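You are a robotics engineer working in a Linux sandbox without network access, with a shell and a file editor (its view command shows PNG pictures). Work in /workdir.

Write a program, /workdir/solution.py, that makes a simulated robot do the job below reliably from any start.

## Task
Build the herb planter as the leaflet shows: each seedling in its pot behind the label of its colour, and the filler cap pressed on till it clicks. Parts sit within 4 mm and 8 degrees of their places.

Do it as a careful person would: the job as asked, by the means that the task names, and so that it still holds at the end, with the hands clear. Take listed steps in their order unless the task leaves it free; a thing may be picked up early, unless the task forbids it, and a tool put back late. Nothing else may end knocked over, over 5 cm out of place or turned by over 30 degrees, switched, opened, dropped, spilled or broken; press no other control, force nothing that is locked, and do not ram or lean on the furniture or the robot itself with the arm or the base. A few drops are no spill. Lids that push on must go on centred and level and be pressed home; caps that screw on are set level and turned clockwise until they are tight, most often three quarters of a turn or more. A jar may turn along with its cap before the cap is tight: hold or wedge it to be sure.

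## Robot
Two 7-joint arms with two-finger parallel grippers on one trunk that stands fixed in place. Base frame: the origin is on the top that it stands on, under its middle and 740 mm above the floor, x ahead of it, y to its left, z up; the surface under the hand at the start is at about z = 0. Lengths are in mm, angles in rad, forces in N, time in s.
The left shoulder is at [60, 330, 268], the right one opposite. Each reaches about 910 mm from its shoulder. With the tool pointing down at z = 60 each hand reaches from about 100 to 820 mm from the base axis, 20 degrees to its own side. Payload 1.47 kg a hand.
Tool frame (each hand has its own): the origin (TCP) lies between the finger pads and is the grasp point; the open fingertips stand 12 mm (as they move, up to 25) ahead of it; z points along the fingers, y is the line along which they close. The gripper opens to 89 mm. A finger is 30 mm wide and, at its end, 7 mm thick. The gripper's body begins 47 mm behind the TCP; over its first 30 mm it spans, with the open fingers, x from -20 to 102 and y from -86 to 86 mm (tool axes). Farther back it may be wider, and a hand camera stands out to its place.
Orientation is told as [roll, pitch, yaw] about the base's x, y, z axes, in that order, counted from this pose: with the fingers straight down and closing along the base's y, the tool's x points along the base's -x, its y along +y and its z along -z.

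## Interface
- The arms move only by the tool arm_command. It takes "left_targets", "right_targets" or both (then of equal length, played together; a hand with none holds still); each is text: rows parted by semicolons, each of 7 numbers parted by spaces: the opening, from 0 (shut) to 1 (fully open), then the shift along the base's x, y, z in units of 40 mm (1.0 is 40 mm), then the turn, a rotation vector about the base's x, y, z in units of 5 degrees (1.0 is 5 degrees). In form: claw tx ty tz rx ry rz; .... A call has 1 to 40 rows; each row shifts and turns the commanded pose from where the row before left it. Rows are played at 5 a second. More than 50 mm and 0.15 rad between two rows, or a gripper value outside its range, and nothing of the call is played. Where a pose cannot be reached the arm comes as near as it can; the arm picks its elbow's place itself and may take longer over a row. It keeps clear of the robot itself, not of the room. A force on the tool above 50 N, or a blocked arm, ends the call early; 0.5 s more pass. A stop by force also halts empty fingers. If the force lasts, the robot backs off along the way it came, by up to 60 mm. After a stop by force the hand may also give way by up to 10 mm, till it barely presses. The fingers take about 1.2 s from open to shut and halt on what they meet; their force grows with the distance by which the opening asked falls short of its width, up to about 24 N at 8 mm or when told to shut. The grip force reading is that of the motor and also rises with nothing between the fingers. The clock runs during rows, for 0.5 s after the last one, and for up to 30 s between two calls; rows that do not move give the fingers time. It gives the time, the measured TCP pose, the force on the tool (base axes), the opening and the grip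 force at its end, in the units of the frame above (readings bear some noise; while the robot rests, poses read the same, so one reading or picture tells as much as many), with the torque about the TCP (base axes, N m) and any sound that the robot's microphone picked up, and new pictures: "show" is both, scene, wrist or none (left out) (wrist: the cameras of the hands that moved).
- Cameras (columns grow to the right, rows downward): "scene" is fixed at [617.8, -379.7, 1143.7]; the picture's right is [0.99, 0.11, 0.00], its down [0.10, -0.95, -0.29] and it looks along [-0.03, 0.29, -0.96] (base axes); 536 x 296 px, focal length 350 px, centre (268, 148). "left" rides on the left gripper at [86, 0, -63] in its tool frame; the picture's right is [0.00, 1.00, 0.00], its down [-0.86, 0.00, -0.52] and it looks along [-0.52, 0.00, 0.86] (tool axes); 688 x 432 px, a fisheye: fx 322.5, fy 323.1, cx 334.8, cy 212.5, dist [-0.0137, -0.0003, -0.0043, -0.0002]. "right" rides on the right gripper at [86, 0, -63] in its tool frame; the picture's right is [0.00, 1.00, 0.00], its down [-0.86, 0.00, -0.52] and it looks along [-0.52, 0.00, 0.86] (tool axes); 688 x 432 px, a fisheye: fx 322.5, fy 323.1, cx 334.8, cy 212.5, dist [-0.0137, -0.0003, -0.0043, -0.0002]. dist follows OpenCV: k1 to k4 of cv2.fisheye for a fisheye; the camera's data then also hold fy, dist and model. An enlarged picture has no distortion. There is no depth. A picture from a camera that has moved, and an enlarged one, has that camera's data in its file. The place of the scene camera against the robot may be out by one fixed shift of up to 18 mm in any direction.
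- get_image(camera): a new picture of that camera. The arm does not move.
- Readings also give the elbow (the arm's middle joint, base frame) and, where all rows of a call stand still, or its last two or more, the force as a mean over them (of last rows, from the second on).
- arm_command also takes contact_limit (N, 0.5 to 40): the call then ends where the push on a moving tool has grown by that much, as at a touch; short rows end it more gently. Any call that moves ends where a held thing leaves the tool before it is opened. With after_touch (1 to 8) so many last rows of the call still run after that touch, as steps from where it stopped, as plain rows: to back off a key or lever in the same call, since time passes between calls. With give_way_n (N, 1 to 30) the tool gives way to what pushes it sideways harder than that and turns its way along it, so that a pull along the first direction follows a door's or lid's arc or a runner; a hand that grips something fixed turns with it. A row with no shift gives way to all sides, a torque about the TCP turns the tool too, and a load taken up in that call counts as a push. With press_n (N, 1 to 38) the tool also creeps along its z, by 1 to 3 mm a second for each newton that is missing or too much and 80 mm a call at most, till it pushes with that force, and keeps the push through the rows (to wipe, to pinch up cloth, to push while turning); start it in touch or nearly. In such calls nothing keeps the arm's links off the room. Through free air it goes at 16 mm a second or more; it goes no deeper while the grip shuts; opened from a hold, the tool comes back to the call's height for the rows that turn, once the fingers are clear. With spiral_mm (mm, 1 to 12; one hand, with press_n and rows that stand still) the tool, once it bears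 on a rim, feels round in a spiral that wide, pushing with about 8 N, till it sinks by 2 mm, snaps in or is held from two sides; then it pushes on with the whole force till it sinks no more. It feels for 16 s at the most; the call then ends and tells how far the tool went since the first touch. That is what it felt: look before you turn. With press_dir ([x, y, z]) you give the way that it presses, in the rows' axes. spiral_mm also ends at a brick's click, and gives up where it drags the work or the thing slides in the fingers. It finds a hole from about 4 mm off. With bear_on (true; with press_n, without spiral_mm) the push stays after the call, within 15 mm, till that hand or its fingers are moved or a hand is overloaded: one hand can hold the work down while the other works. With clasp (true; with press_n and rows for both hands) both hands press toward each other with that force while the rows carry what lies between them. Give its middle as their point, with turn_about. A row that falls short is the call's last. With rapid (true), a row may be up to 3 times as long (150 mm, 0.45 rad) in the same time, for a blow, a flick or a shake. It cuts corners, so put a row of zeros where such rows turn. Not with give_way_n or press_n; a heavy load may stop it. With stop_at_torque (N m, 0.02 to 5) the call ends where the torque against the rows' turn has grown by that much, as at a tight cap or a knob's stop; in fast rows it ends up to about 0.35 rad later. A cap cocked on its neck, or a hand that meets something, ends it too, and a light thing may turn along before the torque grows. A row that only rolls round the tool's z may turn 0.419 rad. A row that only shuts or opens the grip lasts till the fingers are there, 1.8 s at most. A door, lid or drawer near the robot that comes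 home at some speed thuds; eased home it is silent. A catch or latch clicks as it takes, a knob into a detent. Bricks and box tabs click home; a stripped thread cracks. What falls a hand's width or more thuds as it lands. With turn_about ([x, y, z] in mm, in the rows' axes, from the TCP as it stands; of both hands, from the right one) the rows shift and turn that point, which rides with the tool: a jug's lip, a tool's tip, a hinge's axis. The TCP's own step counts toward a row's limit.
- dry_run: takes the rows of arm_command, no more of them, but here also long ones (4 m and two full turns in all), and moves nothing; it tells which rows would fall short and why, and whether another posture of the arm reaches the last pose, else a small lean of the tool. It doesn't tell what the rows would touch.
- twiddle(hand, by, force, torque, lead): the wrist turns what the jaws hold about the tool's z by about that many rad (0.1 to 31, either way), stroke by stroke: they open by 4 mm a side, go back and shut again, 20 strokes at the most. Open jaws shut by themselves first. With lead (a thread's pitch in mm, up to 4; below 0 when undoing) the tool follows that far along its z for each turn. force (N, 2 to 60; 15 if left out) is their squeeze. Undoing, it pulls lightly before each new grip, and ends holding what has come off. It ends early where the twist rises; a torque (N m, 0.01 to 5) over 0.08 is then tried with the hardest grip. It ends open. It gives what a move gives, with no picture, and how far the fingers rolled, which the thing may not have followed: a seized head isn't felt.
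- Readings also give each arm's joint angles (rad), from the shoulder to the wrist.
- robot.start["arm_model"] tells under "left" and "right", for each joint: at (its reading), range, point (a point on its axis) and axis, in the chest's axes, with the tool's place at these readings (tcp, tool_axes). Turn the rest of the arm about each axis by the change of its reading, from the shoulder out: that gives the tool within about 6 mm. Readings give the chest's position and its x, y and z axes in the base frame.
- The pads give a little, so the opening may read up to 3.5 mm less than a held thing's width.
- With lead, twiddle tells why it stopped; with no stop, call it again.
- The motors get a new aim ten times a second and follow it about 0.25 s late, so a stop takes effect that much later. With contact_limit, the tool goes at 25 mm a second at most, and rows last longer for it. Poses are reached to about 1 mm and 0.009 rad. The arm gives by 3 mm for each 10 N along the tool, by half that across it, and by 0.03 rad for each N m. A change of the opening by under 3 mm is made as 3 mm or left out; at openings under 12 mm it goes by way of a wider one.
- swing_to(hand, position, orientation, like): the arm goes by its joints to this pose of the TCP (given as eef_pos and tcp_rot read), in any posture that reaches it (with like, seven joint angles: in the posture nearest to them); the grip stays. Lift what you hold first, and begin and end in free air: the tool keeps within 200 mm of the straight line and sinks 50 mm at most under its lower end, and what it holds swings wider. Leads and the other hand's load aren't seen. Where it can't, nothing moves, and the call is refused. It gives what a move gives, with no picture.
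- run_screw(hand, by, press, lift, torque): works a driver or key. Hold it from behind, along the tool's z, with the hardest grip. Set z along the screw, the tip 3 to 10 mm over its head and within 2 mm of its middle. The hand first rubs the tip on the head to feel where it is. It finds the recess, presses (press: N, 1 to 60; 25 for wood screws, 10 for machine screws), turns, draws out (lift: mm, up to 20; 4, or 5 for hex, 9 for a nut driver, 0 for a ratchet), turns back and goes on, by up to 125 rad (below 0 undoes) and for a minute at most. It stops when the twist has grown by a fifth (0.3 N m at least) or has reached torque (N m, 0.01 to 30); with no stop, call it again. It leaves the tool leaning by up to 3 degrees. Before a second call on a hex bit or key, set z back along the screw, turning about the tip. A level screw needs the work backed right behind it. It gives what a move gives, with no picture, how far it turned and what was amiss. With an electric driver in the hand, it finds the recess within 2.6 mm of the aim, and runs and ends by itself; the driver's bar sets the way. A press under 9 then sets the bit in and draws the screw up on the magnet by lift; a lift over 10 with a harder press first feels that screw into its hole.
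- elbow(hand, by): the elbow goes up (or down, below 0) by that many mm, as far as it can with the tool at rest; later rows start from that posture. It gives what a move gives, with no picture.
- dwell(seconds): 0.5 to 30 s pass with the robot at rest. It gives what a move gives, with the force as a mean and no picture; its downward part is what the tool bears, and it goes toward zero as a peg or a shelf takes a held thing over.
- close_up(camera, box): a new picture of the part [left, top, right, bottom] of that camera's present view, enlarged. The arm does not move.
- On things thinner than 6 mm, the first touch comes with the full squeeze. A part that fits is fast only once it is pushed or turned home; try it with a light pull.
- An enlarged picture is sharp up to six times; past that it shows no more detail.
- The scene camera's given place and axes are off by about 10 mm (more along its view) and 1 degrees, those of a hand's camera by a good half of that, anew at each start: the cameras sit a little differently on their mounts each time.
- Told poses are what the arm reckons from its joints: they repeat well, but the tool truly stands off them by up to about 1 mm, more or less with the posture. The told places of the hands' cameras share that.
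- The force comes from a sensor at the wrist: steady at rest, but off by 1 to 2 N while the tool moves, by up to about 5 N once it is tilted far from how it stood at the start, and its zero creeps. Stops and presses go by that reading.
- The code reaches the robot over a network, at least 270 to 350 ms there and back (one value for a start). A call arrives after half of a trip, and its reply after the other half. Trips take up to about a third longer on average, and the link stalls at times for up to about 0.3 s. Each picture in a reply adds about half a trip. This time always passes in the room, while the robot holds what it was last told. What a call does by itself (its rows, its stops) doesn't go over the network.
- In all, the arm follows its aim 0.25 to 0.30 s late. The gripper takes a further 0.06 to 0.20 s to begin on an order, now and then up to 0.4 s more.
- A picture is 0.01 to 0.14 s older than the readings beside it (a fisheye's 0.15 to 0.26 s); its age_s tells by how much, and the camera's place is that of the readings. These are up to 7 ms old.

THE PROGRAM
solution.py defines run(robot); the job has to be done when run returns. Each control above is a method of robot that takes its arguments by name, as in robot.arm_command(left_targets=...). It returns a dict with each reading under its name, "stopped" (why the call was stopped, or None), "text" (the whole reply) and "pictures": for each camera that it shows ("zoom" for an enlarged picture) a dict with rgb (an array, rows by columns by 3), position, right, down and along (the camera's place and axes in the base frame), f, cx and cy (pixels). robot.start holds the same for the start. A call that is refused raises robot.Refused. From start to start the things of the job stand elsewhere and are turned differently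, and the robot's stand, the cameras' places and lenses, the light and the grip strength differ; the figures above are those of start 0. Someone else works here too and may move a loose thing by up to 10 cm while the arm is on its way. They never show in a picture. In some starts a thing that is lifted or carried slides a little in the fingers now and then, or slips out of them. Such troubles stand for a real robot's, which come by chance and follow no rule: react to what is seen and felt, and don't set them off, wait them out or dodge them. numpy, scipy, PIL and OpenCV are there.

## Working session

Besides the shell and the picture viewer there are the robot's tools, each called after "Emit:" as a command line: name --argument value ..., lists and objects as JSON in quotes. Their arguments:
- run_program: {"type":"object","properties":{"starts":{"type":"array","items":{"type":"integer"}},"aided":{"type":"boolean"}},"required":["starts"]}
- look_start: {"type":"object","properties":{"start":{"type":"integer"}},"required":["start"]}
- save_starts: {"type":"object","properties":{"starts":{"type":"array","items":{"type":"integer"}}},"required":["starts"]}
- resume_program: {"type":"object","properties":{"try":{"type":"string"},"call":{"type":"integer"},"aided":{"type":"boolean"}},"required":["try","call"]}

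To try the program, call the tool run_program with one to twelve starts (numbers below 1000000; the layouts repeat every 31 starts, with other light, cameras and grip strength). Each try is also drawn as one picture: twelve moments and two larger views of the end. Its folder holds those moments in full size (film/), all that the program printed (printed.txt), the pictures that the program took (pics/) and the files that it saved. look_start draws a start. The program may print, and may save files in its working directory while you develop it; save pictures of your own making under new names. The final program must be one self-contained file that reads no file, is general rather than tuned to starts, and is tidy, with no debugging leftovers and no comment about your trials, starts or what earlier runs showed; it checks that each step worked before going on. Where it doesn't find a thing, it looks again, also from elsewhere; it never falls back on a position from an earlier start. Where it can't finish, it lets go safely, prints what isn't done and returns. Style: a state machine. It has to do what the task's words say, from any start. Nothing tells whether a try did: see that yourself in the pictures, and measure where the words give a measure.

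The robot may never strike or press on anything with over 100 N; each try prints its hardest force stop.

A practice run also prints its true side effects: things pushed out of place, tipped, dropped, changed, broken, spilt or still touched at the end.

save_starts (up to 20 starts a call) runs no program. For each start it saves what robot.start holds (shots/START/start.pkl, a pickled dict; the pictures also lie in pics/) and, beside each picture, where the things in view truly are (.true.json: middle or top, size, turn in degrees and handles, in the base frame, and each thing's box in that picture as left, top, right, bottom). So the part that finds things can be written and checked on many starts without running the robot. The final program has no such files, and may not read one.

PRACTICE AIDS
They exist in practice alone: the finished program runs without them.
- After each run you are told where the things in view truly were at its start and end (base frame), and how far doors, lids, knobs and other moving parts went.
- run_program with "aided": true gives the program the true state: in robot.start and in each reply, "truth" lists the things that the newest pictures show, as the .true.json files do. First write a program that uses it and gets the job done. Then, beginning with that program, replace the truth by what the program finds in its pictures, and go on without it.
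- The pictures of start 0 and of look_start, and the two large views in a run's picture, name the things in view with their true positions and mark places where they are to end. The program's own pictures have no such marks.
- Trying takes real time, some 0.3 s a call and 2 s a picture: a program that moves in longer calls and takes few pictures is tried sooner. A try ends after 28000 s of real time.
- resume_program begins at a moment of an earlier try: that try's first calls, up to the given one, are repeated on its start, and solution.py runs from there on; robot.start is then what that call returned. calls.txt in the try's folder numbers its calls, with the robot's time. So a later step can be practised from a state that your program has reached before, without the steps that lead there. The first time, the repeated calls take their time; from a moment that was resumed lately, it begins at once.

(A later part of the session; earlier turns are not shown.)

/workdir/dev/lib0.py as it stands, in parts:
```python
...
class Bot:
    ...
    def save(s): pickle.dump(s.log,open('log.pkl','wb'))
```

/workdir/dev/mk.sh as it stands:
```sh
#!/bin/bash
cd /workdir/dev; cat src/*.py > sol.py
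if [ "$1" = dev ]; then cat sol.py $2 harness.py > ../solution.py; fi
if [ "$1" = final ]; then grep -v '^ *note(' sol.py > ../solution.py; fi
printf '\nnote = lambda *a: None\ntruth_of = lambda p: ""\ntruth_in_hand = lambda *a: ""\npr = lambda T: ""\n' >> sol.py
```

View /workdir/runs/025_start21/film.png

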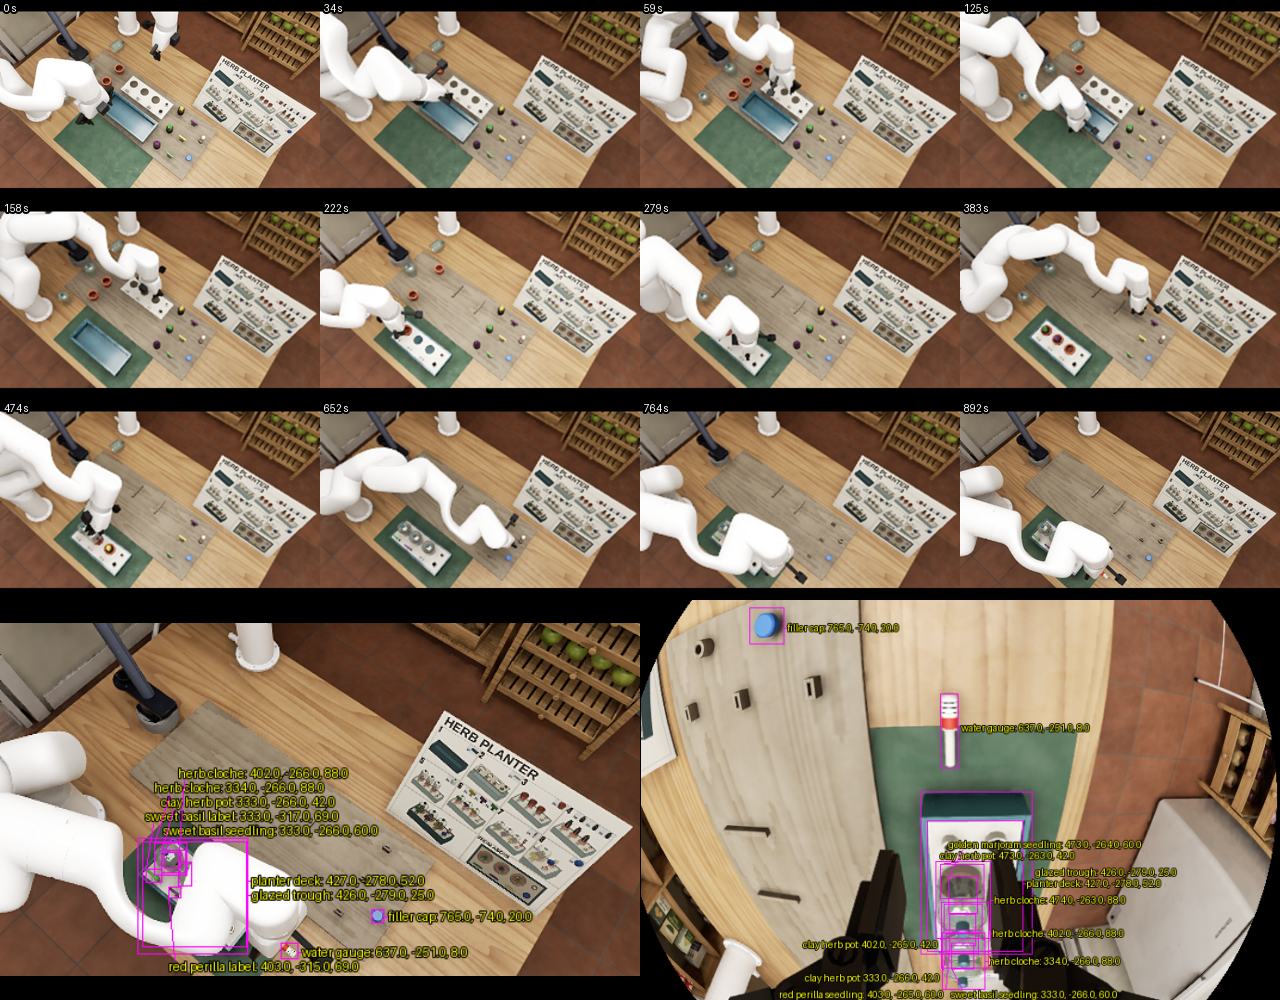

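View /workdir/runs/025_start25/film.png

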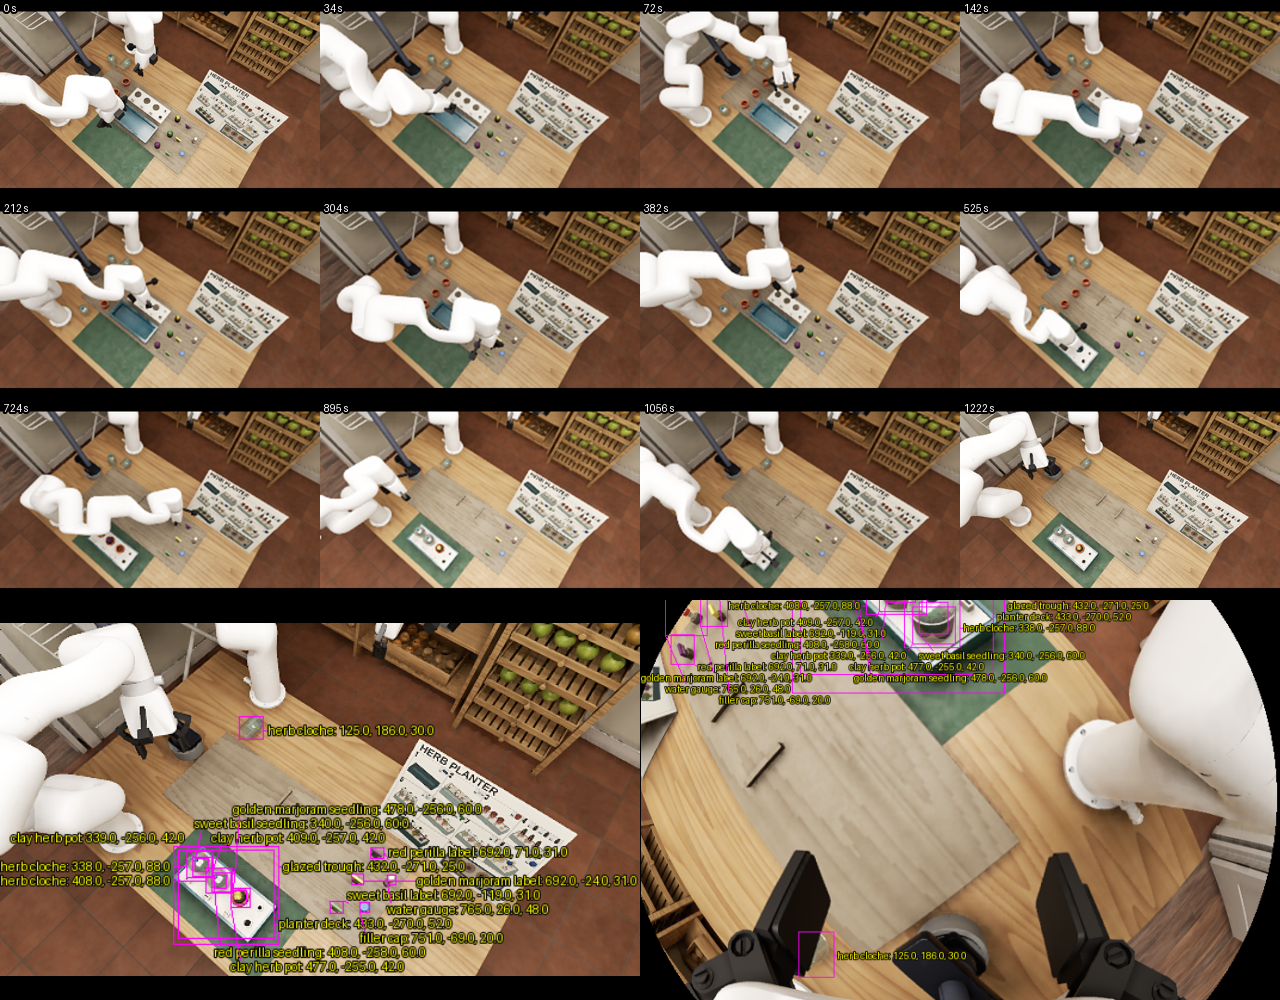

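```bash
cd /workdir/runs/025_start21; ls; ls pics | wc -l; tail -70 calls.txt | cut -c1-150
```

```text
calls.txt
film
film.png
pics
printed.txt
solution.py
306
398 757.2 s arm_command
399 759.2 s arm_command
400 759.6 s get_image
401 760.6 s dry_run
402 763.8 s arm_command
403 764.2 s get_image
404 767.8 s arm_command
405 769.8 s arm_command
406 770.2 s get_image
407 771.2 s dry_run
408 774.4 s arm_command
409 774.8 s get_image
410 778.3 s arm_command
411 780.3 s arm_command
412 780.6 s get_image
413 781.6 s dry_run
414 784.8 s arm_command
415 785.2 s get_image
416 789.0 s arm_command
417 790.9 s arm_command
418 791.3 s get_image
419 792.3 s dry_run
420 795.5 s arm_command
421 795.9 s get_image
422 799.8 s arm_command
423 801.7 s arm_command
424 802.1 s get_image
425 803.2 s dry_run
426 806.4 s arm_command
427 806.8 s get_image
428 810.4 s arm_command
429 812.4 s arm_command
430 812.8 s get_image
431 813.8 s dry_run
432 817.0 s arm_command
433 817.3 s get_image
434 821.0 s arm_command
435 822.9 s arm_command
436 823.2 s get_image
437 824.2 s dry_run
438 827.4 s arm_command
439 827.8 s get_image
440 831.7 s arm_command
441 833.6 s arm_command
442 833.9 s get_image
443 835.0 s dry_run
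444 838.2 s arm_command
445 838.6 s get_image
446 842.3 s arm_command
447 844.2 s arm_command
448 844.6 s get_image
449 845.6 s dry_run
450 848.9 s arm_command
451 849.2 s get_image
452 853.1 s arm_command
453 855.0 s arm_command
454 855.4 s get_image
455 856.4 s dry_run
456 859.5 s arm_command
457 859.9 s get_image
458 863.5 s arm_command
459 865.5 s arm_command
460 865.9 s get_image
461 866.9 s dry_run
462 870.1 s arm_command
463 870.5 s get_image
464 880.0 s arm_command
465 886.7 s arm_command
466 888.4 s arm_command
467 891.7 s arm_command
```

```bash
cd /workdir/runs/025_start21; ls pics | tail -8; cat /workdir/dev/off.py; cat /workdir/dev/logs.py; cat /workdir/dev/mkresume.py; python3 - <<'EOF'
from PIL import Image
import glob
f=sorted(glob.glob('/workdir/runs/025_start21/pics/*right.png'))
ims=[Image.open(x) for x in f[-4:]]
W=Image.new('RGB',(688*2,432*2))
for i,m in enumerate(ims): W.paste(m,((i%2)*688,(i//2)*432))
W.save('/tmp/m1.png'); print(f[-4:])
EOF
```

```text
505_right.json
505_right.png
508_right.json
508_right.png
511_right.json
511_right.png
514_right.json
514_right.png
from logs import *
import sol; from sol import *
import time
np.set_printoptions(suppress=True,precision=2,linewidth=170)
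class FakeRobot:
    def __init__(s,st): s.start=st
def views_of(run,start):
    st,P=pics(run,start); arms={h:Arm(FakeRobot(st),h) for h in('left','right')}; V=[]
    for p in P:
        a=arms[p['cam']]; a.take_in(p['rd']); v=View(a,p['pic']); v.truth=p['truth']; V.append(v)
    return arms,V
def draw(view,items,visible=None):
    im=view.rgb.copy(); visible=visible or (lambda v,P:v.read(v.clear,v.project(P))>0)
    im=cv2.resize(im,None,fx=2,fy=2,interpolation=cv2.INTER_CUBIC)
    for shape,pose in items:
        o=Outline(view,shape,pose,visible)
        for u in view.project(carried(pose,o.points)): cv2.circle(im,(int(round(u[0]*2+.5)),int(round(u[1]*2+.5))),0,(255,0,255),-1)
    return im
def pr(T):
    return '(%.1f %.1f %.1f) r(%.1f %.1f %.1f)'%(*T[:3,3],*Rotation.from_matrix(T[:3,:3]).as_euler('xyz',degrees=True))
SETS=[(7,0),(7,14),(8,2),(8,5),(8,7),(8,8),(8,10),(8,16)]
vis=lambda v,P:v.read(v.clear,v.project(P))>0
def fresh(v):
    for k in('clear','beyond_load','colours','edge_maps'): v.__dict__.pop(k,None)
def calibrated(run,start,D=[None],n=11):
    D[0]=D[0] or deck_shape()
    arms,V=views_of(run,start); C=V[:n]
    ms=[fit(D[0],shift(430,41,24),(6,6,6,1,1,2),[v],vis) for v in C]
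    ok=[m.good and Outline(v,D[0],m.pose,vis).share>.5 for v,m in zip(C,ms)]
    C=[v for v,o in zip(C,ok) if o]
    m=calibrate(arms["right"],D[0],dict(zip(C,[m.pose for m,o in zip(ms,ok) if o])),vis)
    px=np.vstack([v.read(v.rgb,v.project(carried(m.pose,Outline(v,D[0],m.pose,vis).skin['white']))) for v in C]).astype(float)
    px=px[(px.max(1)<245)&(px.min(1)>150)]; w=np.median(px/px.mean(1,keepdims=True),0); arms['right'].white_balance=1/w
    for v in V: fresh(v)
    m.used=C
    return arms,V,m
def truths(V):
    T={}
    for v in V:
        for t in v.truth: T[(t['name'],tuple(t['centre']))]=t
    return list(T.values())
NAME={'basil seedling':'green seedling','perilla seedling':'purple seedling','marjoram seedling':'yellow seedling','basil label':'green label','perilla label':'purple label','marjoram label':'yellow label','pot':'pot','cloche':'cloche','gauge':'gauge','cap':'cap','trough':'trough','deck':'deck'}
def kname(t):
    k=[v for k,v in NAME.items() if k in t['name']]; return k[0] if k else None
def err(part,T):
    c=[t for t in T if kname(t)==part.kind.name]
    if not c: return None,None
    t=min(c,key=lambda t:norm(part.middle-t['centre'])); return part.middle-t['centre'],t
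import re,zlib
def traced(run,start):
    tr=open(f'/workdir/runs/{run:03d}_start{start}/trace.txt').read(); arms,V=views_of(run,start)
    m=re.search(r'calibrated.*mount \((\S+) (\S+) (\S+)\) r\((\S+) (\S+) (\S+)\) \[(.*?)\]',tr)
    if m:
        g=[float(x) for x in m.groups()[:6]]
        arms['right'].mount_error=frame(g[:3],Rotation.from_euler('xyz',g[3:],degrees=True).as_matrix()); arms['right'].white_balance=np.array([float(x) for x in m[7].split()])
    return arms,V
def snapshot(run,start,call):
    """job as it was at the last choose before that call, and all views"""
    S=pickle.load(open(f'/workdir/runs/{run:03d}_start{start}/snaps.pkl','rb')); d=pickle.loads(zlib.decompress(S[max(k for k in S if k<=call)]))
    j=Job(FakeRobot({**d['start'],**d['reading']}))
    parts = [Part(j.kinds[n], *rest) for n, *rest in d['parts']]; a, b = d['n']
    j.room.parts, j.room.lost, j.room.phantoms, j.room.fixed = parts[:a], parts[a:a + b], parts[a + b:], d['fixed']
    for t, (i, t.tries, t.inspected, t.failed) in zip(j.steps, d['steps']): t.part = None if i is None else parts[i]
    j.mat, j.spots, j.clicked = d['mat'], d['spots'], d['clicked']
    j.arm.mount_error, j.arm.white_balance, j.arm.asked, j.arm.pose = d['mount'], d['wb'], d['asked'], d['pose']
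    j.step=next((t for t in j.steps if t.part is None),None)
    st,P=pics(run,start); V=[]; keep=j.arm.reading
    for p in P:
        j.arm.take_in(p['rd']); v=View(j.arm,p['pic']); v.truth=p['truth']; V.append(v)
    j.arm.take_in(keep); j.arm.pose=d['pose']
    return j,V
def verbose():
    sol.note=lambda *a: print(*a); sol.pr=pr
import pickle,glob,cv2,numpy as np,sys
sys.path.insert(0,'/workdir/dev')
from mont import montage
def load(run,start):
    st,log=pickle.load(open(glob.glob(f'/workdir/runs/{run:03d}_start{start}/log.pkl')[0],'rb'))
    return st,log
def decode(p): return dict(p,rgb=cv2.imdecode(p['rgb'],1))
def pics(run,start):
    st,log=load(run,start); out=[]; rd=st
    for i,(n,k,r) in enumerate(log):
        if 'clock' in r and 'right_eef_pos' in r: rd=r
        for c,p in (r.get('pictures') or {}).items(): out.append(dict(call=i,cam=c,pic=decode(p),rd=rd,truth=r.get('truth')))
    return st,out
if __name__=='__main__':
    st,P=pics(int(sys.argv[1]),int(sys.argv[2])); idx=eval(sys.argv[3])
    montage([P[i]['pic']['rgb'] for i in idx],int(sys.argv[4]),'/tmp/m1.png',list(idx),float(sys.argv[5]) if len(sys.argv)>5 else 1)
# mkresume.py RUN START CALL ["extra python"] : builds ../solution.py to resume at the last choose at or before CALL
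from off import *
import base64,os
run,start,call=map(int,sys.argv[1:4]); S=pickle.load(open(f'/workdir/runs/{run:03d}_start{start}/snaps.pkl','rb'))
c=max(k for k in S if k<=call); d=pickle.loads(zlib.decompress(S[c]))
if d['fixed'].min()>=0:
    r=Room.__new__(Room); r.fixed=d['fixed']; r.find_board(traced(run,start)[1][:11],d['mat'],shift(430,41))
open('/tmp/x_res.py','w').write(f"\nSNAP = ({c}, {base64.b64encode(zlib.compress(pickle.dumps(d)))!r})\n{sys.argv[4] if len(sys.argv)>4 else ''}\n")
os.system('/workdir/dev/mk.sh dev /tmp/x_res.py'); print('try',f'{run:03d}_start{start}','call',c)
['/workdir/runs/025_start21/pics/505_right.png', '/workdir/runs/025_start21/pics/508_right.png', '/workdir/runs/025_start21/pics/511_right.png', '/workdir/runs/025_start21/pics/514_right.png']
```

View /tmp/m1.png

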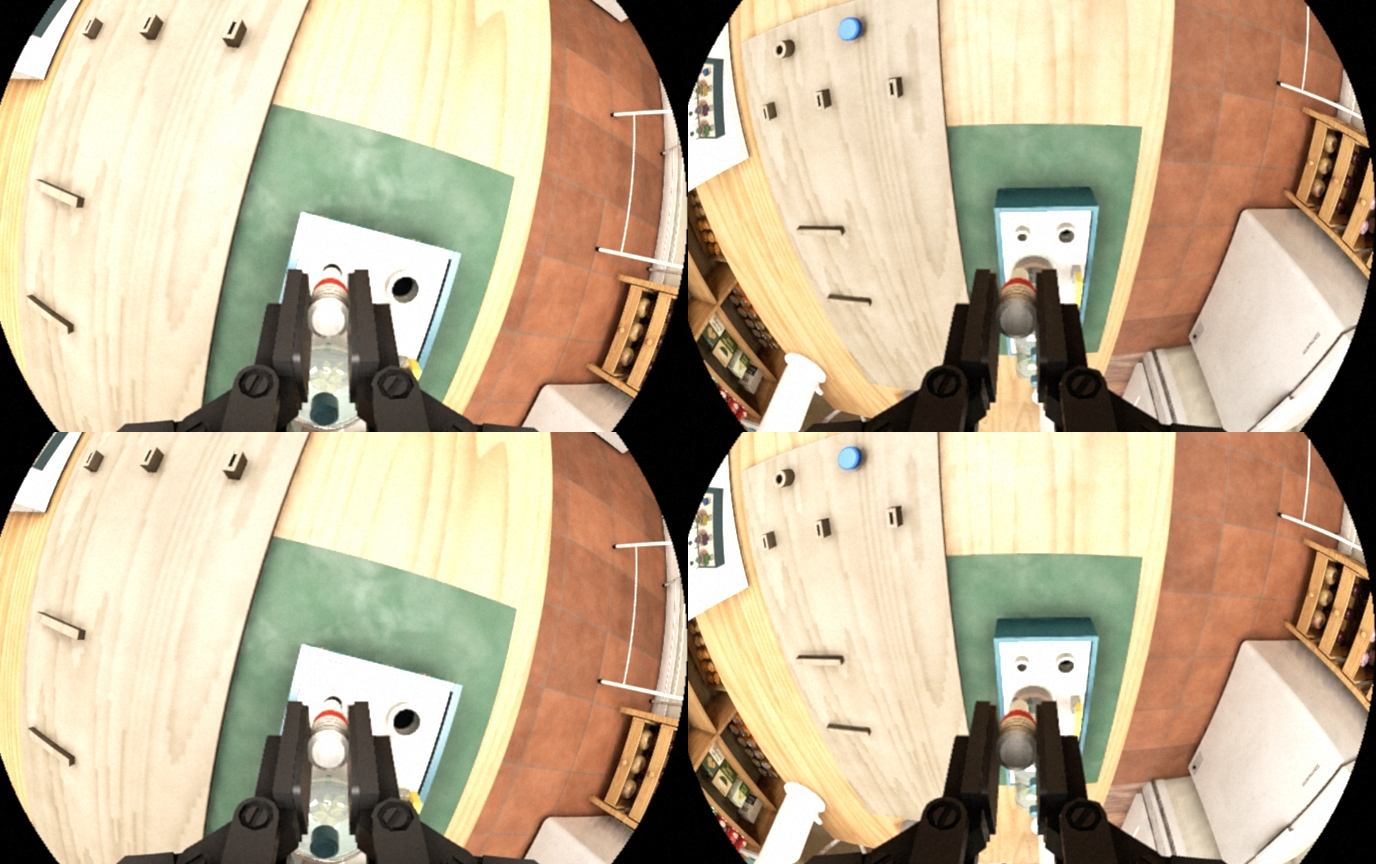

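```bash
cd /workdir/dev; ./mk.sh dev
```

```text
(no output)
```

Emit:
run_program --starts '[21,25,20,24]' --aided true

```text
start 21: the program ran to its end; ended at 1044 s after 548 calls; force stops 0; side effects: none; picture: runs/026_start21/film.png
truly, at the start (base frame, mm): glazed trough middle [430.0, -96.0, 35.0], turned 0.0 degrees; planter deck middle [430.0, 41.0, 32.0], turned 0.0 degrees; clay herb pot middle [225.0, 71.0, 30.0], turned 0.0 degrees; sweet basil seedling middle [620.0, -24.0, 44.0], turned 0.0 degrees; sweet basil label middle [692.0, -119.0, 31.0], turned 0.0 degrees; herb cloche middle [114.0, 183.0, 28.0], turned 174.0 degrees; clay herb pot middle [225.0, -24.0, 30.0], turned 0.0 degrees; red perilla seedling middle [620.0, -119.0, 44.0], turned 0.0 degrees; red perilla label middle [692.0, 71.0, 31.0], turned 0.0 degrees; herb cloche middle [115.0, -24.0, 50.0], turned 0.0 degrees; clay herb pot middle [225.0, -119.0, 30.0], turned 0.0 degrees; golden marjoram seedling middle [608.0, 82.0, 44.0], turned -37.0 degrees; golden marjoram label middle [692.0, -24.0, 31.0], turned 0.0 degrees; herb cloche middle [123.0, -213.0, 40.0], turned 23.0 degrees; water gauge middle [765.0, 26.0, 48.0], turned 0.0 degrees; filler cap middle [765.0, -74.0, 20.0], turned 0.0 degrees
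truly, at the end (base frame, mm): glazed trough middle [428.0, -279.0, 25.0], turned 0.0 degrees; planter deck middle [428.0, -279.0, 52.0], turned 1.0 degrees; clay herb pot middle [404.0, -265.0, 42.0], turned 0.0 degrees; sweet basil seedling middle [333.0, -267.0, 60.0], turned -1.0 degrees; sweet basil label middle [334.0, -316.0, 69.0], turned 1.0 degrees; herb cloche middle [474.0, -264.0, 88.0], turned -24.0 degrees; clay herb pot middle [333.0, -266.0, 42.0], turned 0.0 degrees; red perilla seedling middle [405.0, -265.0, 60.0], turned 2.0 degrees; red perilla label middle [404.0, -315.0, 69.0], turned 1.0 degrees; herb cloche middle [333.0, -267.0, 88.0], turned 0.0 degrees; clay herb pot middle [474.0, -264.0, 42.0], turned 1.0 degrees; golden marjoram seedling middle [475.0, -264.0, 60.0], turned -35.0 degrees; golden marjoram label middle [474.0, -314.0, 69.0], turned 1.0 degrees; herb cloche middle [405.0, -266.0, 88.0], turned 24.0 degrees; water gauge middle [532.0, -252.0, 58.0], turned 5.0 degrees; filler cap middle [533.0, -300.0, 62.0], turned -14.0 degrees
The herb planter is built.
calls 548 clock 1043.9 cpu 104

start 25: the program ran to its end; ended at 2677 s after 1169 calls; force stops 0; side effects: none; picture: runs/026_start25/film.png
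truly, at the start (base frame, mm): glazed trough middle [430.0, -96.0, 35.0], turned 0.0 degrees; planter deck middle [430.0, 41.0, 32.0], turned 0.0 degrees; clay herb pot middle [225.0, 71.0, 30.0], turned 0.0 degrees; sweet basil seedling middle [638.0, -27.0, 44.0], turned -7.0 degrees; sweet basil label middle [692.0, -119.0, 31.0], turned 0.0 degrees; herb cloche middle [125.0, 186.0, 30.0], turned 134.0 degrees; clay herb pot middle [225.0, -24.0, 30.0], turned 0.0 degrees; red perilla seedling middle [620.0, -119.0, 44.0], turned 0.0 degrees; red perilla label middle [692.0, 71.0, 31.0], turned 0.0 degrees; herb cloche middle [38.0, 139.0, 44.0], turned 176.0 degrees; clay herb pot middle [225.0, -119.0, 30.0], turned 0.0 degrees; golden marjoram seedling middle [620.0, 71.0, 44.0], turned 0.0 degrees; golden marjoram label middle [692.0, -24.0, 31.0], turned 0.0 degrees; herb cloche middle [158.0, -218.0, 40.0], turned -20.0 degrees; water gauge middle [765.0, 26.0, 48.0], turned 0.0 degrees; filler cap middle [751.0, -69.0, 20.0], turned 71.0 degrees
truly, at the end (base frame, mm): glazed trough middle [437.0, -270.0, 25.0], turned 0.0 degrees; planter deck middle [438.0, -271.0, 52.0], turned 0.0 degrees; clay herb pot middle [344.0, -258.0, 42.0], turned 3.0 degrees; sweet basil seedling middle [345.0, -258.0, 60.0], turned -8.0 degrees; sweet basil label middle [343.0, -308.0, 69.0], turned 0.0 degrees; herb cloche middle [484.0, -258.0, 88.0], turned 48.0 degrees; clay herb pot middle [414.0, -257.0, 42.0], turned 0.0 degrees; red perilla seedling middle [415.0, -257.0, 60.0], turned -2.0 degrees; red perilla label middle [413.0, -309.0, 69.0], turned 0.0 degrees; herb cloche middle [414.0, -257.0, 88.0], turned -128.0 degrees; clay herb pot middle [484.0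, -257.0, 42.0], turned 0.0 degrees; golden marjoram seedling middle [484.0, -257.0, 60.0], turned -1.0 degrees; golden marjoram label middle [483.0, -308.0, 69.0], turned 0.0 degrees; herb cloche middle [345.0, -258.0, 88.0], turned -19.0 degrees; water gauge middle [543.0, -245.0, 58.0], turned 0.0 degrees; filler cap middle [542.0, -293.0, 62.0], turned 26.0 degrees
The deck does not sit as it should.
The deck does not sit as it should.
The purple seedling has slipped from the fingers.
The herb planter is built.
calls 1169 clock 2676.9 cpu 563

start 20: the program ran to its end; ended at 974 s after 513 calls; force stops 0; side effects: none; picture: runs/026_start20/film.png
truly, at the start (base frame, mm): glazed trough middle [426.0, -174.0, 34.0], turned 89.0 degrees; planter deck middle [430.0, 41.0, 32.0], turned 0.0 degrees; clay herb pot middle [225.0, 71.0, 30.0], turned 0.0 degrees; sweet basil seedling middle [620.0, -24.0, 44.0], turned 0.0 degrees; sweet basil label middle [692.0, -119.0, 31.0], turned 0.0 degrees; herb cloche middle [143.0, 65.0, 50.0], turned -124.0 degrees; clay herb pot middle [225.0, -24.0, 30.0], turned 0.0 degrees; red perilla seedling middle [620.0, -119.0, 44.0], turned 0.0 degrees; red perilla label middle [692.0, 71.0, 31.0], turned 0.0 degrees; herb cloche middle [115.0, -24.0, 50.0], turned 0.0 degrees; clay herb pot middle [225.0, -119.0, 30.0], turned 0.0 degrees; golden marjoram seedling middle [620.0, 71.0, 44.0], turned 0.0 degrees; golden marjoram label middle [692.0, -24.0, 31.0], turned 0.0 degrees; herb cloche middle [106.0, -210.0, 40.0], turned -172.0 degrees; water gauge middle [765.0, 26.0, 48.0], turned 0.0 degrees; filler cap middle [765.0, -74.0, 20.0], turned 0.0 degrees
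truly, at the end (base frame, mm): glazed trough middle [430.0, -273.0, 25.0], turned 0.0 degrees; planter deck middle [431.0, -273.0, 52.0], turned 0.0 degrees; clay herb pot middle [336.0, -259.0, 42.0], turned 0.0 degrees; sweet basil seedling middle [337.0, -259.0, 60.0], turned 3.0 degrees; sweet basil label middle [336.0, -309.0, 69.0], turned 0.0 degrees; herb cloche middle [337.0, -258.0, 88.0], turned -124.0 degrees; clay herb pot middle [406.0, -260.0, 42.0], turned -1.0 degrees; red perilla seedling middle [406.0, -260.0, 60.0], turned 0.0 degrees; red perilla label middle [405.0, -311.0, 69.0], turned 0.0 degrees; herb cloche middle [408.0, -260.0, 88.0], turned 0.0 degrees; clay herb pot middle [476.0, -260.0, 42.0], turned -1.0 degrees; golden marjoram seedling middle [476.0, -261.0, 60.0], turned 1.0 degrees; golden marjoram label middle [476.0, -311.0, 69.0], turned 0.0 degrees; herb cloche middle [476.0, -261.0, 88.0], turned -173.0 degrees; water gauge middle [534.0, -247.0, 58.0], turned 0.0 degrees; filler cap middle [535.0, -296.0, 62.0], turned -60.0 degrees
The deck does not sit as it should.
The deck does not sit as it should.
The deck does not sit as it should.
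The deck does not sit as it should.
The herb planter is built.
calls 513 clock 973.7 cpu 129

start 24: the program ran to its end; ended at 788 s after 403 calls; force stops 0; side effects: none; picture: runs/026_start24/film.png
truly, at the start (base frame, mm): glazed trough middle [406.0, -166.0, 34.0], turned -58.0 degrees; planter deck middle [438.0, 50.0, 32.0], turned -1.0 degrees; clay herb pot middle [234.0, 84.0, 30.0], turned -1.0 degrees; sweet basil seedling middle [627.0, -19.0, 44.0], turned -1.0 degrees; sweet basil label middle [697.0, -115.0, 31.0], turned -1.0 degrees; herb cloche middle [144.0, 97.0, 50.0], turned 126.0 degrees; clay herb pot middle [232.0, -11.0, 30.0], turned -1.0 degrees; red perilla seedling middle [625.0, -114.0, 44.0], turned -1.0 degrees; red perilla label middle [701.0, 75.0, 31.0], turned -1.0 degrees; herb cloche middle [122.0, -8.0, 50.0], turned -1.0 degrees; clay herb pot middle [230.0, -106.0, 30.0], turned -1.0 degrees; golden marjoram seedling middle [629.0, 76.0, 44.0], turned -1.0 degrees; golden marjoram label middle [699.0, -20.0, 31.0], turned -1.0 degrees; herb cloche middle [120.0, -103.0, 50.0], turned -1.0 degrees; water gauge middle [773.0, 28.0, 48.0], turned -1.0 degrees; filler cap middle [782.0, -68.0, 20.0], turned 81.0 degrees
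truly, at the end (base frame, mm): glazed trough middle [427.0, -275.0, 25.0], turned 1.0 degrees; planter deck middle [428.0, -275.0, 52.0], turned 1.0 degrees; clay herb pot middle [404.0, -262.0, 42.0], turned -5.0 degrees; sweet basil seedling middle [334.0, -263.0, 60.0], turned -1.0 degrees; sweet basil label middle [334.0, -312.0, 69.0], turned 1.0 degrees; herb cloche middle [334.0, -262.0, 88.0], turned 127.0 degrees; clay herb pot middle [334.0, -262.0, 42.0], turned 3.0 degrees; red perilla seedling middle [404.0, -262.0, 60.0], turned 2.0 degrees; red perilla label middle [404.0, -313.0, 69.0], turned 1.0 degrees; herb cloche middle [404.0, -262.0, 88.0], turned 0.0 degrees; clay herb pot middle [473.0, -260.0, 42.0], turned -3.0 degrees; golden marjoram seedling middle [472.0, -260.0, 60.0], turned 2.0 degrees; golden marjoram label middle [474.0, -310.0, 69.0], turned 1.0 degrees; herb cloche middle [473.0, -260.0, 88.0], turned 0.0 degrees; water gauge middle [531.0, -248.0, 58.0], turned 1.0 degrees; filler cap middle [533.0, -295.0, 62.0], turned 112.0 degrees
The herb planter is built.
calls 403 clock 788.2 cpu 80
```

```bash
cd /workdir/dev; cat tl.sh sm.sh; for s in 20 25; do echo == $s; grep -E "check deck|\] insert|planter|miss" ../runs/026_start$s/trace.txt | awk -F'[][]' '{print}' | sed -n 1,40p | cut -c1-170; done
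```

```text
#!/bin/bash
# tl.sh DIR [lines]: compact trace
grep -v '\] > \|\] free\|\] planter\|\] both\|\] patch\|\] feel\|\] in hand\|\] held\|\] miss' ../runs/$1/trace.txt | sed 's/np.float64//g; s/array//g; s/  */ /g; s/stopped in row.*/STOP/' | cut -c1-${W:-170}
#!/bin/bash
# sm.sh run start [from call] [to call]: short summary of the unusual events
f=$(printf '/workdir/runs/%03d_start%s/trace.txt' $1 $2)
awk -v a=${3:-0} -v b=${4:-99999} '{n=substr($0,2,4)+0} n>=a&&n<=b' $f | grep -E "INJECTED|shove|pushed|SLIPPED|detour|\] plan |\] search|back_off|start_afresh|recover|look_again|Cannot|gone|Traceback|Error|SLID" | sed 's/np.float64//g; s/array//g; s/stopped in row \([0-9]*\) (right hand): /row \1 /; s/  */ /g' | cut -c1-${W:-150}
== 20
[ 55  131s p16] miss [ 0.74 -0.54 -9.24] askew 0.5
[ 57  133s p17] miss [0.32 0.29 0.46] askew 0.5
[ 59  137s p17] insert (0, 0) early 0.0 short -2.6
[ 76  164s p23] planter (431.3 -273.6 -0.0) r(-0.4 -0.0 -0.3) E0.72 C0.64
[ 76  164s p23] miss [-0.84 -0.72 -8.74] askew 0.8
[ 78  167s p24] planter (431.3 -273.9 0.1) r(-0.4 -0.1 -0.3) E0.69 C0.73
[ 78  167s p24] miss [ 0.21 -1.12 -0.08] askew 0.3
[ 80  171s p24] insert (0, 0) early 0.0 short 3.1
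[ 83  176s p25] planter (431.2 -273.5 -0.3) r(-0.2 -0.0 -0.3) E0.70 C0.30
[ 83  176s p25] check deck (1.2 -0.3 3.5) r(0.1 -1.8 -0.1) off 3.7 E0.69 C0.94 truth [431.0, -274.0, 56.0] yaw 0.0 tilt 2
[ 86  181s p26] planter (431.1 -273.2 0.2) r(0.1 -0.1 -0.4) E0.68 C0.41
[ 86  181s p26] check deck (1.2 -0.5 2.8) r(-0.3 -1.6 -0.0) off 2.9 E0.67 C0.96 truth [431.0, -274.0, 56.0] yaw 0.0 tilt 2
[ 89  187s p27] planter (431.0 -273.1 0.4) r(0.1 -0.1 -0.3) E0.71 C0.28
[ 89  187s p27] check deck (1.5 -0.5 3.0) r(-0.0 -1.6 -0.2) off 3.3 E0.66 C0.96 truth [431.0, -274.0, 56.0] yaw 0.0 tilt 2
[104  222s p32] planter (431.5 -273.7 0.2) r(-0.4 -0.0 -0.3) E0.77 C0.59
[104  222s p32] miss [ 0.25 -0.8  -9.15] askew 0.8
[106  224s p33] planter (431.8 -273.7 0.4) r(-0.4 0.0 -0.4) E0.81 C0.67
[106  224s p33] miss [ 0.43 -0.46  0.22] askew 0.3
[108  229s p33] insert (0, 0) early 0.0 short 3.2
[111  233s p34] planter (431.1 -273.6 -0.3) r(-0.1 0.1 -0.3) E0.68 C0.33
[111  233s p34] check deck (1.2 -0.1 3.6) r(0.1 -1.9 0.1) off 3.7 E0.74 C0.95 truth [431.0, -273.0, 56.0] yaw 0.0 tilt 2
[114  238s p35] planter (431.1 -273.1 0.0) r(0.1 -0.0 -0.4) E0.71 C0.45
[114  238s p35] check deck (1.5 -0.4 3.3) r(0.0 -1.7 0.1) off 3.5 E0.69 C0.97 truth [431.0, -273.0, 56.0] yaw 0.0 tilt 2
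[117  244s p36] planter (431.3 -273.0 0.3) r(0.2 -0.0 -0.2) E0.70 C0.27
[117  244s p36] check deck (1.4 -0.2 3.0) r(0.0 -1.7 -0.1) off 3.2 E0.65 C0.95 truth [431.0, -273.0, 56.0] yaw 0.0 tilt 2
[132  279s p41] planter (431.1 -273.9 0.2) r(-0.4 -0.0 -0.3) E0.79 C0.62
[132  279s p41] miss [-0.19 -0.82 -8.97] askew 0.7
[134  281s p42] planter (431.6 -273.7 0.2) r(-0.4 -0.1 -0.3) E0.82 C0.66
[134  281s p42] miss [ 0.45 -0.08 -0.12] askew 0.7
[136  286s p42] insert (0, 0) early 0.0 short 3.5
[139  290s p43] planter (431.4 -273.6 -0.2) r(-0.1 0.1 -0.3) E0.68 C0.34
[139  290s p43] check deck (1.5 0.4 3.5) r(0.1 -1.9 -0.2) off 3.7 E0.73 C0.95 truth [431.0, -273.0, 56.0] yaw -1.0 tilt 2
[142  295s p44] planter (430.9 -273.3 -0.4) r(-0.0 -0.0 -0.4) E0.66 C0.49
[142  295s p44] check deck (2.2 0.1 3.6) r(0.1 -1.7 -0.2) off 4.0 E0.67 C0.97 truth [431.0, -273.0, 56.0] yaw -1.0 tilt 2
[145  301s p45] planter (431.0 -273.2 0.2) r(0.2 -0.1 -0.2) E0.73 C0.28
[145  301s p45] check deck (2.2 0.3 3.0) r(0.2 -1.7 -0.4) off 3.5 E0.64 C0.96 truth [431.0, -273.0, 56.0] yaw -1.0 tilt 2
[160  336s p50] planter (431.5 -273.4 0.4) r(-0.4 -0.0 -0.3) E0.80 C0.61
[160  336s p50] miss [-0.04 -0.51 -8.99] askew 0.7
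[162  338s p51] planter (431.9 -274.0 0.3) r(-0.4 0.0 -0.4) E0.83 C0.66
[162  338s p51] miss [ 0.73 -0.22  0.23] askew 0.2
== 25
[185  485s p57] miss [-0.16 -0.04 -8.99] askew 0.5
[187  487s p58] miss [-0.27 -0.11  0.14] askew 0.5
[189  492s p58] insert (0, 0) early 0.0 short -0.5
[206  519s p64] planter (438.2 -271.7 0.5) r(-0.4 0.2 -0.2) E0.72 C0.40
[206  519s p64] miss [ 1.44 -0.08 -7.69] askew 1.1
[208  521s p65] planter (438.3 -271.6 0.7) r(-0.4 0.2 -0.3) E0.64 C0.49
[208  521s p65] miss [0.1  0.22 0.07] askew 0.2
[210  526s p65] insert (0, 0) early 0.0 short 3.4
[213  529s p66] planter (437.8 -271.4 0.2) r(-0.2 0.3 -0.2) E0.65 C0.25
[213  529s p66] check deck (1.4 0.0 3.7) r(0.1 -2.0 0.3) off 3.8 E0.74 C0.93 truth [439.0, -271.0, 56.0] yaw 0.0 tilt 2
[216  535s p67] planter (437.7 -271.4 0.3) r(-0.1 0.1 0.0) E0.70 C0.45
[216  535s p67] check deck (1.6 -0.2 3.2) r(-0.2 -1.7 -0.0) off 3.5 E0.71 C0.94 truth [439.0, -271.0, 56.0] yaw 0.0 tilt 2
[219  541s p68] planter (437.4 -271.1 0.1) r(0.2 0.0 -0.1) E0.67 C0.26
[219  541s p68] check deck (2.0 -0.3 3.4) r(-0.1 -1.7 0.0) off 3.8 E0.68 C0.93 truth [439.0, -271.0, 56.0] yaw 0.0 tilt 2
[234  576s p73] planter (438.1 -271.6 0.8) r(-0.5 0.0 -0.2) E0.76 C0.40
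[234  576s p73] miss [ 0.34  0.27 -8.29] askew 0.8
[236  578s p74] planter (438.0 -271.6 0.7) r(-0.4 0.1 -0.2) E0.77 C0.52
[236  578s p74] miss [ 0.77 -0.26  0.3 ] askew 0.3
[238  582s p74] insert (0, 0) early 0.0 short 3.8
[241  586s p75] planter (437.8 -271.4 0.3) r(-0.2 0.2 -0.2) E0.65 C0.22
[241  586s p75] check deck (1.6 -0.6 3.6) r(0.0 -1.8 0.1) off 3.9 E0.73 C0.93 truth [439.0, -271.0, 56.0] yaw 0.0 tilt 2
[244  592s p76] planter (437.9 -271.5 0.5) r(0.1 0.1 0.0) E0.65 C0.41
[244  592s p76] check deck (1.5 -0.4 3.2) r(-0.4 -1.7 -0.2) off 3.4 E0.70 C0.94 truth [439.0, -271.0, 56.0] yaw 0.0 tilt 2
[247  598s p77] planter (437.3 -270.9 0.3) r(0.2 -0.1 -0.1) E0.70 C0.27
[247  598s p77] check deck (2.2 -1.0 3.4) r(-0.2 -1.6 -0.0) off 4.1 E0.68 C0.95 truth [439.0, -271.0, 56.0] yaw 0.0 tilt 2
[262  632s p82] planter (437.8 -271.5 0.8) r(-0.4 0.0 -0.2) E0.78 C0.40
[262  632s p82] miss [ 0.94  0.07 -8.08] askew 0.9
[264  634s p83] planter (437.6 -271.6 0.3) r(-0.5 0.0 -0.1) E0.79 C0.52
[264  634s p83] miss [ 0.01 -0.55 -0.22] askew 0.2
[266  639s p83] insert (0, 0) early 0.0 short -0.0
[269  643s p84] planter (436.9 -271.6 0.1) r(-0.4 -0.2 -0.1) E0.73 C0.27
[269  643s p84] check deck (1.3 -0.6 -0.4) r(0.5 0.2 0.0) off 1.6 E0.76 C0.93 truth [438.0, -271.0, 52.0] yaw 0.0 tilt 0
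[282  666s p89] planter (438.2 -271.1 42.5) r(0.1 -0.1 0.1) E0.82 C0.97
[282  666s p89] miss [ 0.8  0.1 -8.5] askew 0.5
[284  668s p90] planter (438.4 -271.2 42.6) r(0.1 -0.1 -0.0) E0.84 C0.96
[284  668s p90] miss [ 0.22  0.02 -0.15] askew 0.4
[286  675s p90] insert (0, 0) early 0.0 short -0.6
[289  679s p91] planter (438.4 -271.5 42.2) r(0.1 -0.0 -0.1) E0.81 C0.91
[306  706s p97] planter (438.4 -271.4 42.2) r(-0.1 -0.0 -0.0) E0.78 C0.91
[306  706s p97] miss [-0.23 -0.68 -9.3 ] askew 0.3
```

```bash
cd /workdir/runs; for f in 01[3-9]*/trace.txt 02*/trace.txt; do awk -v f=$f '/\] insert/{last=$0} /check deck/{if(last!=""){sub(/.*insert/,"",last); s=$0; sub(/.*check deck/,"",s); print substr(f,1,11), last, substr(s,1,60); last=""}}' $f; done | head -60
```

```text
013_start0/  (0, 0) early 0.0 short -0.5  (1.2 0.6 -0.2) r(0.0 0.1 -0.0) off 1.4 E0.77 C0.94 truth [4
013_start14  (0, 0) early 0.0 short 3.1  (2.1 -0.5 3.0) r(0.1 -1.5 0.2) off 3.5 E0.77 C0.91 truth [4
013_start14  (0, 0) early 0.0 short -0.7  (1.3 -0.4 -0.2) r(0.3 0.1 -0.0) off 1.4 E0.78 C0.91 truth [
013_start7/  (0, 0) early 0.0 short -0.4  (1.2 0.4 -0.3) r(0.1 0.1 -0.1) off 1.3 E0.75 C0.75 truth [4
015_start1/  (0, 0) early 0.0 short -0.3  (1.1 0.5 -0.3) r(-0.0 0.1 -0.2) off 1.2 E0.79 C0.93 truth [
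015_start14  (0, -2.5) early 0.0 short 3.5  (0.7 -0.6 0.0) r(0.2 -0.0 -0.0) off 0.9 E0.78 C0.92 truth [
015_start3/  (0, 0) early 0.0 short -0.7  (1.5 -0.6 0.0) r(0.3 0.3 -0.2) off 1.7 E0.79 C0.93 truth [4
015_start4/  (0, 0) early 0.0 short 1.6  (0.8 0.6 -0.2) r(0.1 0.1 -0.2) off 1.1 E0.77 C0.94 truth [4
015_start5/  (1.3, 0) early 0.0 short 3.9  (3.0 -0.3 2.9) r(0.3 -1.1 -0.2) off 4.0 E0.75 C0.95 truth [
015_start5/  (0, 0) early 0.0 short 3.3  (1.5 -0.1 3.3) r(0.2 -1.6 -0.3) off 3.5 E0.77 C0.94 truth [
015_start5/  (0, 0) early 0.0 short 0.1  (1.4 0.4 -0.2) r(-0.1 0.3 -0.2) off 1.5 E0.80 C0.93 truth [
015_start6/  (0, 0) early 0.0 short 0.1  (1.4 -0.0 -0.3) r(0.2 0.2 -0.1) off 1.5 E0.76 C0.93 truth [
016_start0/  (0, 0) early 0.0 short 0.3  (0.5 0.2 -0.2) r(0.3 -0.1 0.4) off 0.6 E0.78 C0.92 truth [4
016_start7/  (0, 0) early 0.0 short -0.5  (0.3 0.0 -0.6) r(0.0 -0.0 0.1) off 0.6 E0.76 C0.77 truth [4
017_start0/  (0, 0) early 0.0 short 0.0  (0.9 -0.2 -0.3) r(0.4 0.0 0.1) off 1.0 E0.79 C0.92 truth [4
017_start6/  (0, 0) early 0.0 short -0.1  (1.4 0.1 -0.4) r(0.1 0.2 -0.1) off 1.4 E0.75 C0.92 truth [4
017_start7/  (0, 0) early 0.0 short -0.5  (0.7 -0.4 -0.3) r(0.3 -0.1 -0.2) off 0.9 E0.73 C0.79 truth 
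018_start10  (0, 0) early 0.0 short -0.6  (1.5 -0.4 -0.2) r(0.2 0.3 0.1) off 1.6 E0.76 C0.92 truth [4
018_start12  (0, 0) early 0.0 short -0.5  (1.1 -0.3 -0.2) r(0.3 0.1 -0.0) off 1.2 E0.79 C0.92 truth [
018_start13  (0, 0) early 0.0 short 0.1  (0.0 -0.7 -0.2) r(0.4 -0.3 0.2) off 0.8 E0.77 C0.94 truth [
018_start8/  (0, 0) early 0.0 short -0.2  (0.9 0.6 -0.4) r(0.2 0.0 0.2) off 1.1 E0.77 C0.96 truth [42
018_start9/  (0, 0) early 0.0 short -0.5  (1.6 -0.7 -0.3) r(0.3 0.3 -0.1) off 1.8 E0.81 C0.90 truth [
024_start15  (0, 0) early 0.0 short -0.7  (0.3 0.5 -0.4) r(-0.1 0.0 0.1) off 0.7 E0.80 C0.93 
024_start16  (0, 0) early 0.0 short -0.5  (1.1 0.5 -0.3) r(0.1 0.1 0.0) off 1.2 E0.76 C0.93 
024_start17  (0, 0) early 0.0 short 0.5  (0.9 0.4 -0.4) r(0.1 0.1 -0.0) off 1.1 E0.76 C0.93 
024_start18  (0, 0) early 0.0 short 0.4  (1.1 0.0 -0.6) r(0.3 0.3 -0.5) off 1.3 E0.78 C0.93 
024_start19  (0, 0) early 0.0 short -0.6  (1.3 0.3 -0.3) r(-0.0 0.2 -0.1) off 1.4 E0.80 C0.92 
026_start20  (0, 0) early 0.0 short 3.1  (1.2 -0.3 3.5) r(0.1 -1.8 -0.1) off 3.7 E0.69 C0.94 truth [
026_start20  (0, 0) early 0.0 short 3.2  (1.2 -0.1 3.6) r(0.1 -1.9 0.1) off 3.7 E0.74 C0.95 truth [4
026_start20  (0, 0) early 0.0 short 3.5  (1.5 0.4 3.5) r(0.1 -1.9 -0.2) off 3.7 E0.73 C0.95 truth [4
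026_start20  (0, 0) early 0.0 short 3.6  (1.3 0.1 3.6) r(0.2 -1.8 0.0) off 3.7 E0.74 C0.95 truth [43
026_start20  (0, 0) early 0.0 short -0.2  (0.9 -0.7 -0.2) r(0.4 -0.1 0.0) off 1.2 E0.77 C0.93 truth [
026_start21  (0, 0) early 0.0 short -0.3  (1.4 -0.4 -0.3) r(0.5 0.3 -0.1) off 1.5 E0.72 C0.81 truth [
026_start24  (0, 0) early 0.0 short 1.8  (1.3 -0.0 -0.6) r(0.2 0.2 -0.1) off 1.4 E0.74 C0.93 truth [
026_start25  (0, 0) early 0.0 short 3.4  (1.4 0.0 3.7) r(0.1 -2.0 0.3) off 3.8 E0.74 C0.93 truth [43
026_start25  (0, 0) early 0.0 short 3.8  (1.6 -0.6 3.6) r(0.0 -1.8 0.1) off 3.9 E0.73 C0.93 truth [4
026_start25  (0, 0) early 0.0 short -0.0  (1.3 -0.6 -0.4) r(0.5 0.2 0.0) off 1.6 E0.76 C0.93 truth [4
```

```bash
cd /workdir/dev; W=130 ./sm.sh 26 21 | grep -v "\] plan" | tail -12; grep -E "planter" ../runs/026_start21/trace.txt | awk '{print}' | tail -62 | cut -c1-100 | awk 'NR%2==0'
```

```text
[452 857s p137] search trough 1 1 []
[452 857s p137] > look_again
[458 868s p139] search trough 1 1 []
[458 868s p139] > look_again
[464 879s p141] search trough 1 1 []
[464 879s p141] > look_again
[470 891s p143] search trough 1 1 []
[470 891s p143] > look_again
[476 902s p145] search trough 1 1 []
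[476 902s p145] > look_again
[482 914s p147] search trough 1 1 []
[482 914s p147] > look_again
[262  512s p86] planter (428.0 -280.7 42.0) r(-0.1 -0.0 0.2) E0.63 C0.73
[266  517s p88] planter (428.1 -281.9 41.4) r(0.1 -0.3 0.5) E0.61 C0.81
[285  549s p90] planter (428.3 -280.0 42.1) r(-0.1 -0.0 0.2) E0.64 C0.73
[301  578s p96] planter (428.1 -279.5 42.5) r(0.2 0.0 0.3) E0.69 C0.77
[325  625s p102] planter (427.7 -280.0 41.8) r(0.1 0.1 0.4) E0.65 C0.84
[332  637s p104] planter (427.4 -279.9 41.5) r(-0.1 0.1 0.3) E0.69 C0.81
[349  666s p110] planter (427.8 -280.0 42.2) r(0.2 0.0 0.4) E0.59 C0.84
[367  700s p116] planter (434.1 -279.0 42.2) r(0.0 -0.0 0.4) E0.47 C0.70
[398  759s p118] planter (434.0 -278.7 42.0) r(0.0 0.0 0.4) E0.33 C0.77
[404  770s p120] planter (427.2 -279.0 41.9) r(-0.0 0.0 0.7) E0.28 C0.79
[410  781s p122] planter (427.3 -279.0 41.8) r(-0.0 0.0 0.6) E0.49 C0.81
[415  788s p124] planter (428.4 -278.2 42.4) r(-0.0 -0.1 0.5) E0.64 C0.76
[420  797s p126] planter (427.3 -278.8 41.9) r(-0.1 0.1 0.5) E0.38 C0.84
[426  808s p128] planter (433.7 -278.0 42.4) r(-0.1 -0.1 0.3) E0.32 C0.80
[432  820s p130] planter (434.0 -278.3 42.2) r(-0.1 -0.1 0.3) E0.33 C0.75
[438  831s p132] planter (427.3 -279.0 41.7) r(-0.0 0.1 0.6) E0.28 C0.83
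[444  842s p134] planter (434.0 -278.2 42.3) r(-0.1 -0.1 0.3) E0.32 C0.77
[450  854s p136] planter (427.2 -279.0 41.7) r(-0.0 0.1 0.6) E0.54 C0.74
[455  862s p138] planter (429.5 -278.0 42.8) r(0.0 -0.1 0.5) E0.56 C0.77
[461  873s p140] planter (429.1 -277.7 42.7) r(0.0 -0.1 0.4) E0.57 C0.77
[467  884s p142] planter (429.0 -277.8 42.6) r(-0.0 -0.1 0.4) E0.59 C0.80
[473  896s p144] planter (429.4 -277.9 43.1) r(0.0 -0.2 0.6) E0.51 C0.77
[479  907s p146] planter (429.6 -277.9 43.0) r(0.0 -0.2 0.5) E0.54 C0.78
[485  919s p148] planter (429.0 -278.0 42.7) r(-0.0 -0.1 0.5) E0.59 C0.76
[490  928s p150] planter (427.3 -279.3 41.8) r(-0.1 0.0 0.7) E0.44 C0.82
[498  944s p152] planter (428.1 -278.7 42.4) r(0.1 -0.1 0.5) E0.69 C0.72
[515  973s p158] planter (427.2 -279.5 41.9) r(0.0 0.0 0.7) E0.63 C0.75
[536 1018s p161] planter (427.5 -278.8 41.7) r(0.0 -0.0 0.6) E0.70 C0.69
[537 1018s p162] planter (427.5 -278.9 41.9) r(-0.1 0.0 0.5) E0.43 C0.77
[547 1040s p165] planter (427.7 -278.7 41.7) r(0.0 0.0 0.6) E0.72 C0.73
[548 1044s p165] The herb planter is built.
```

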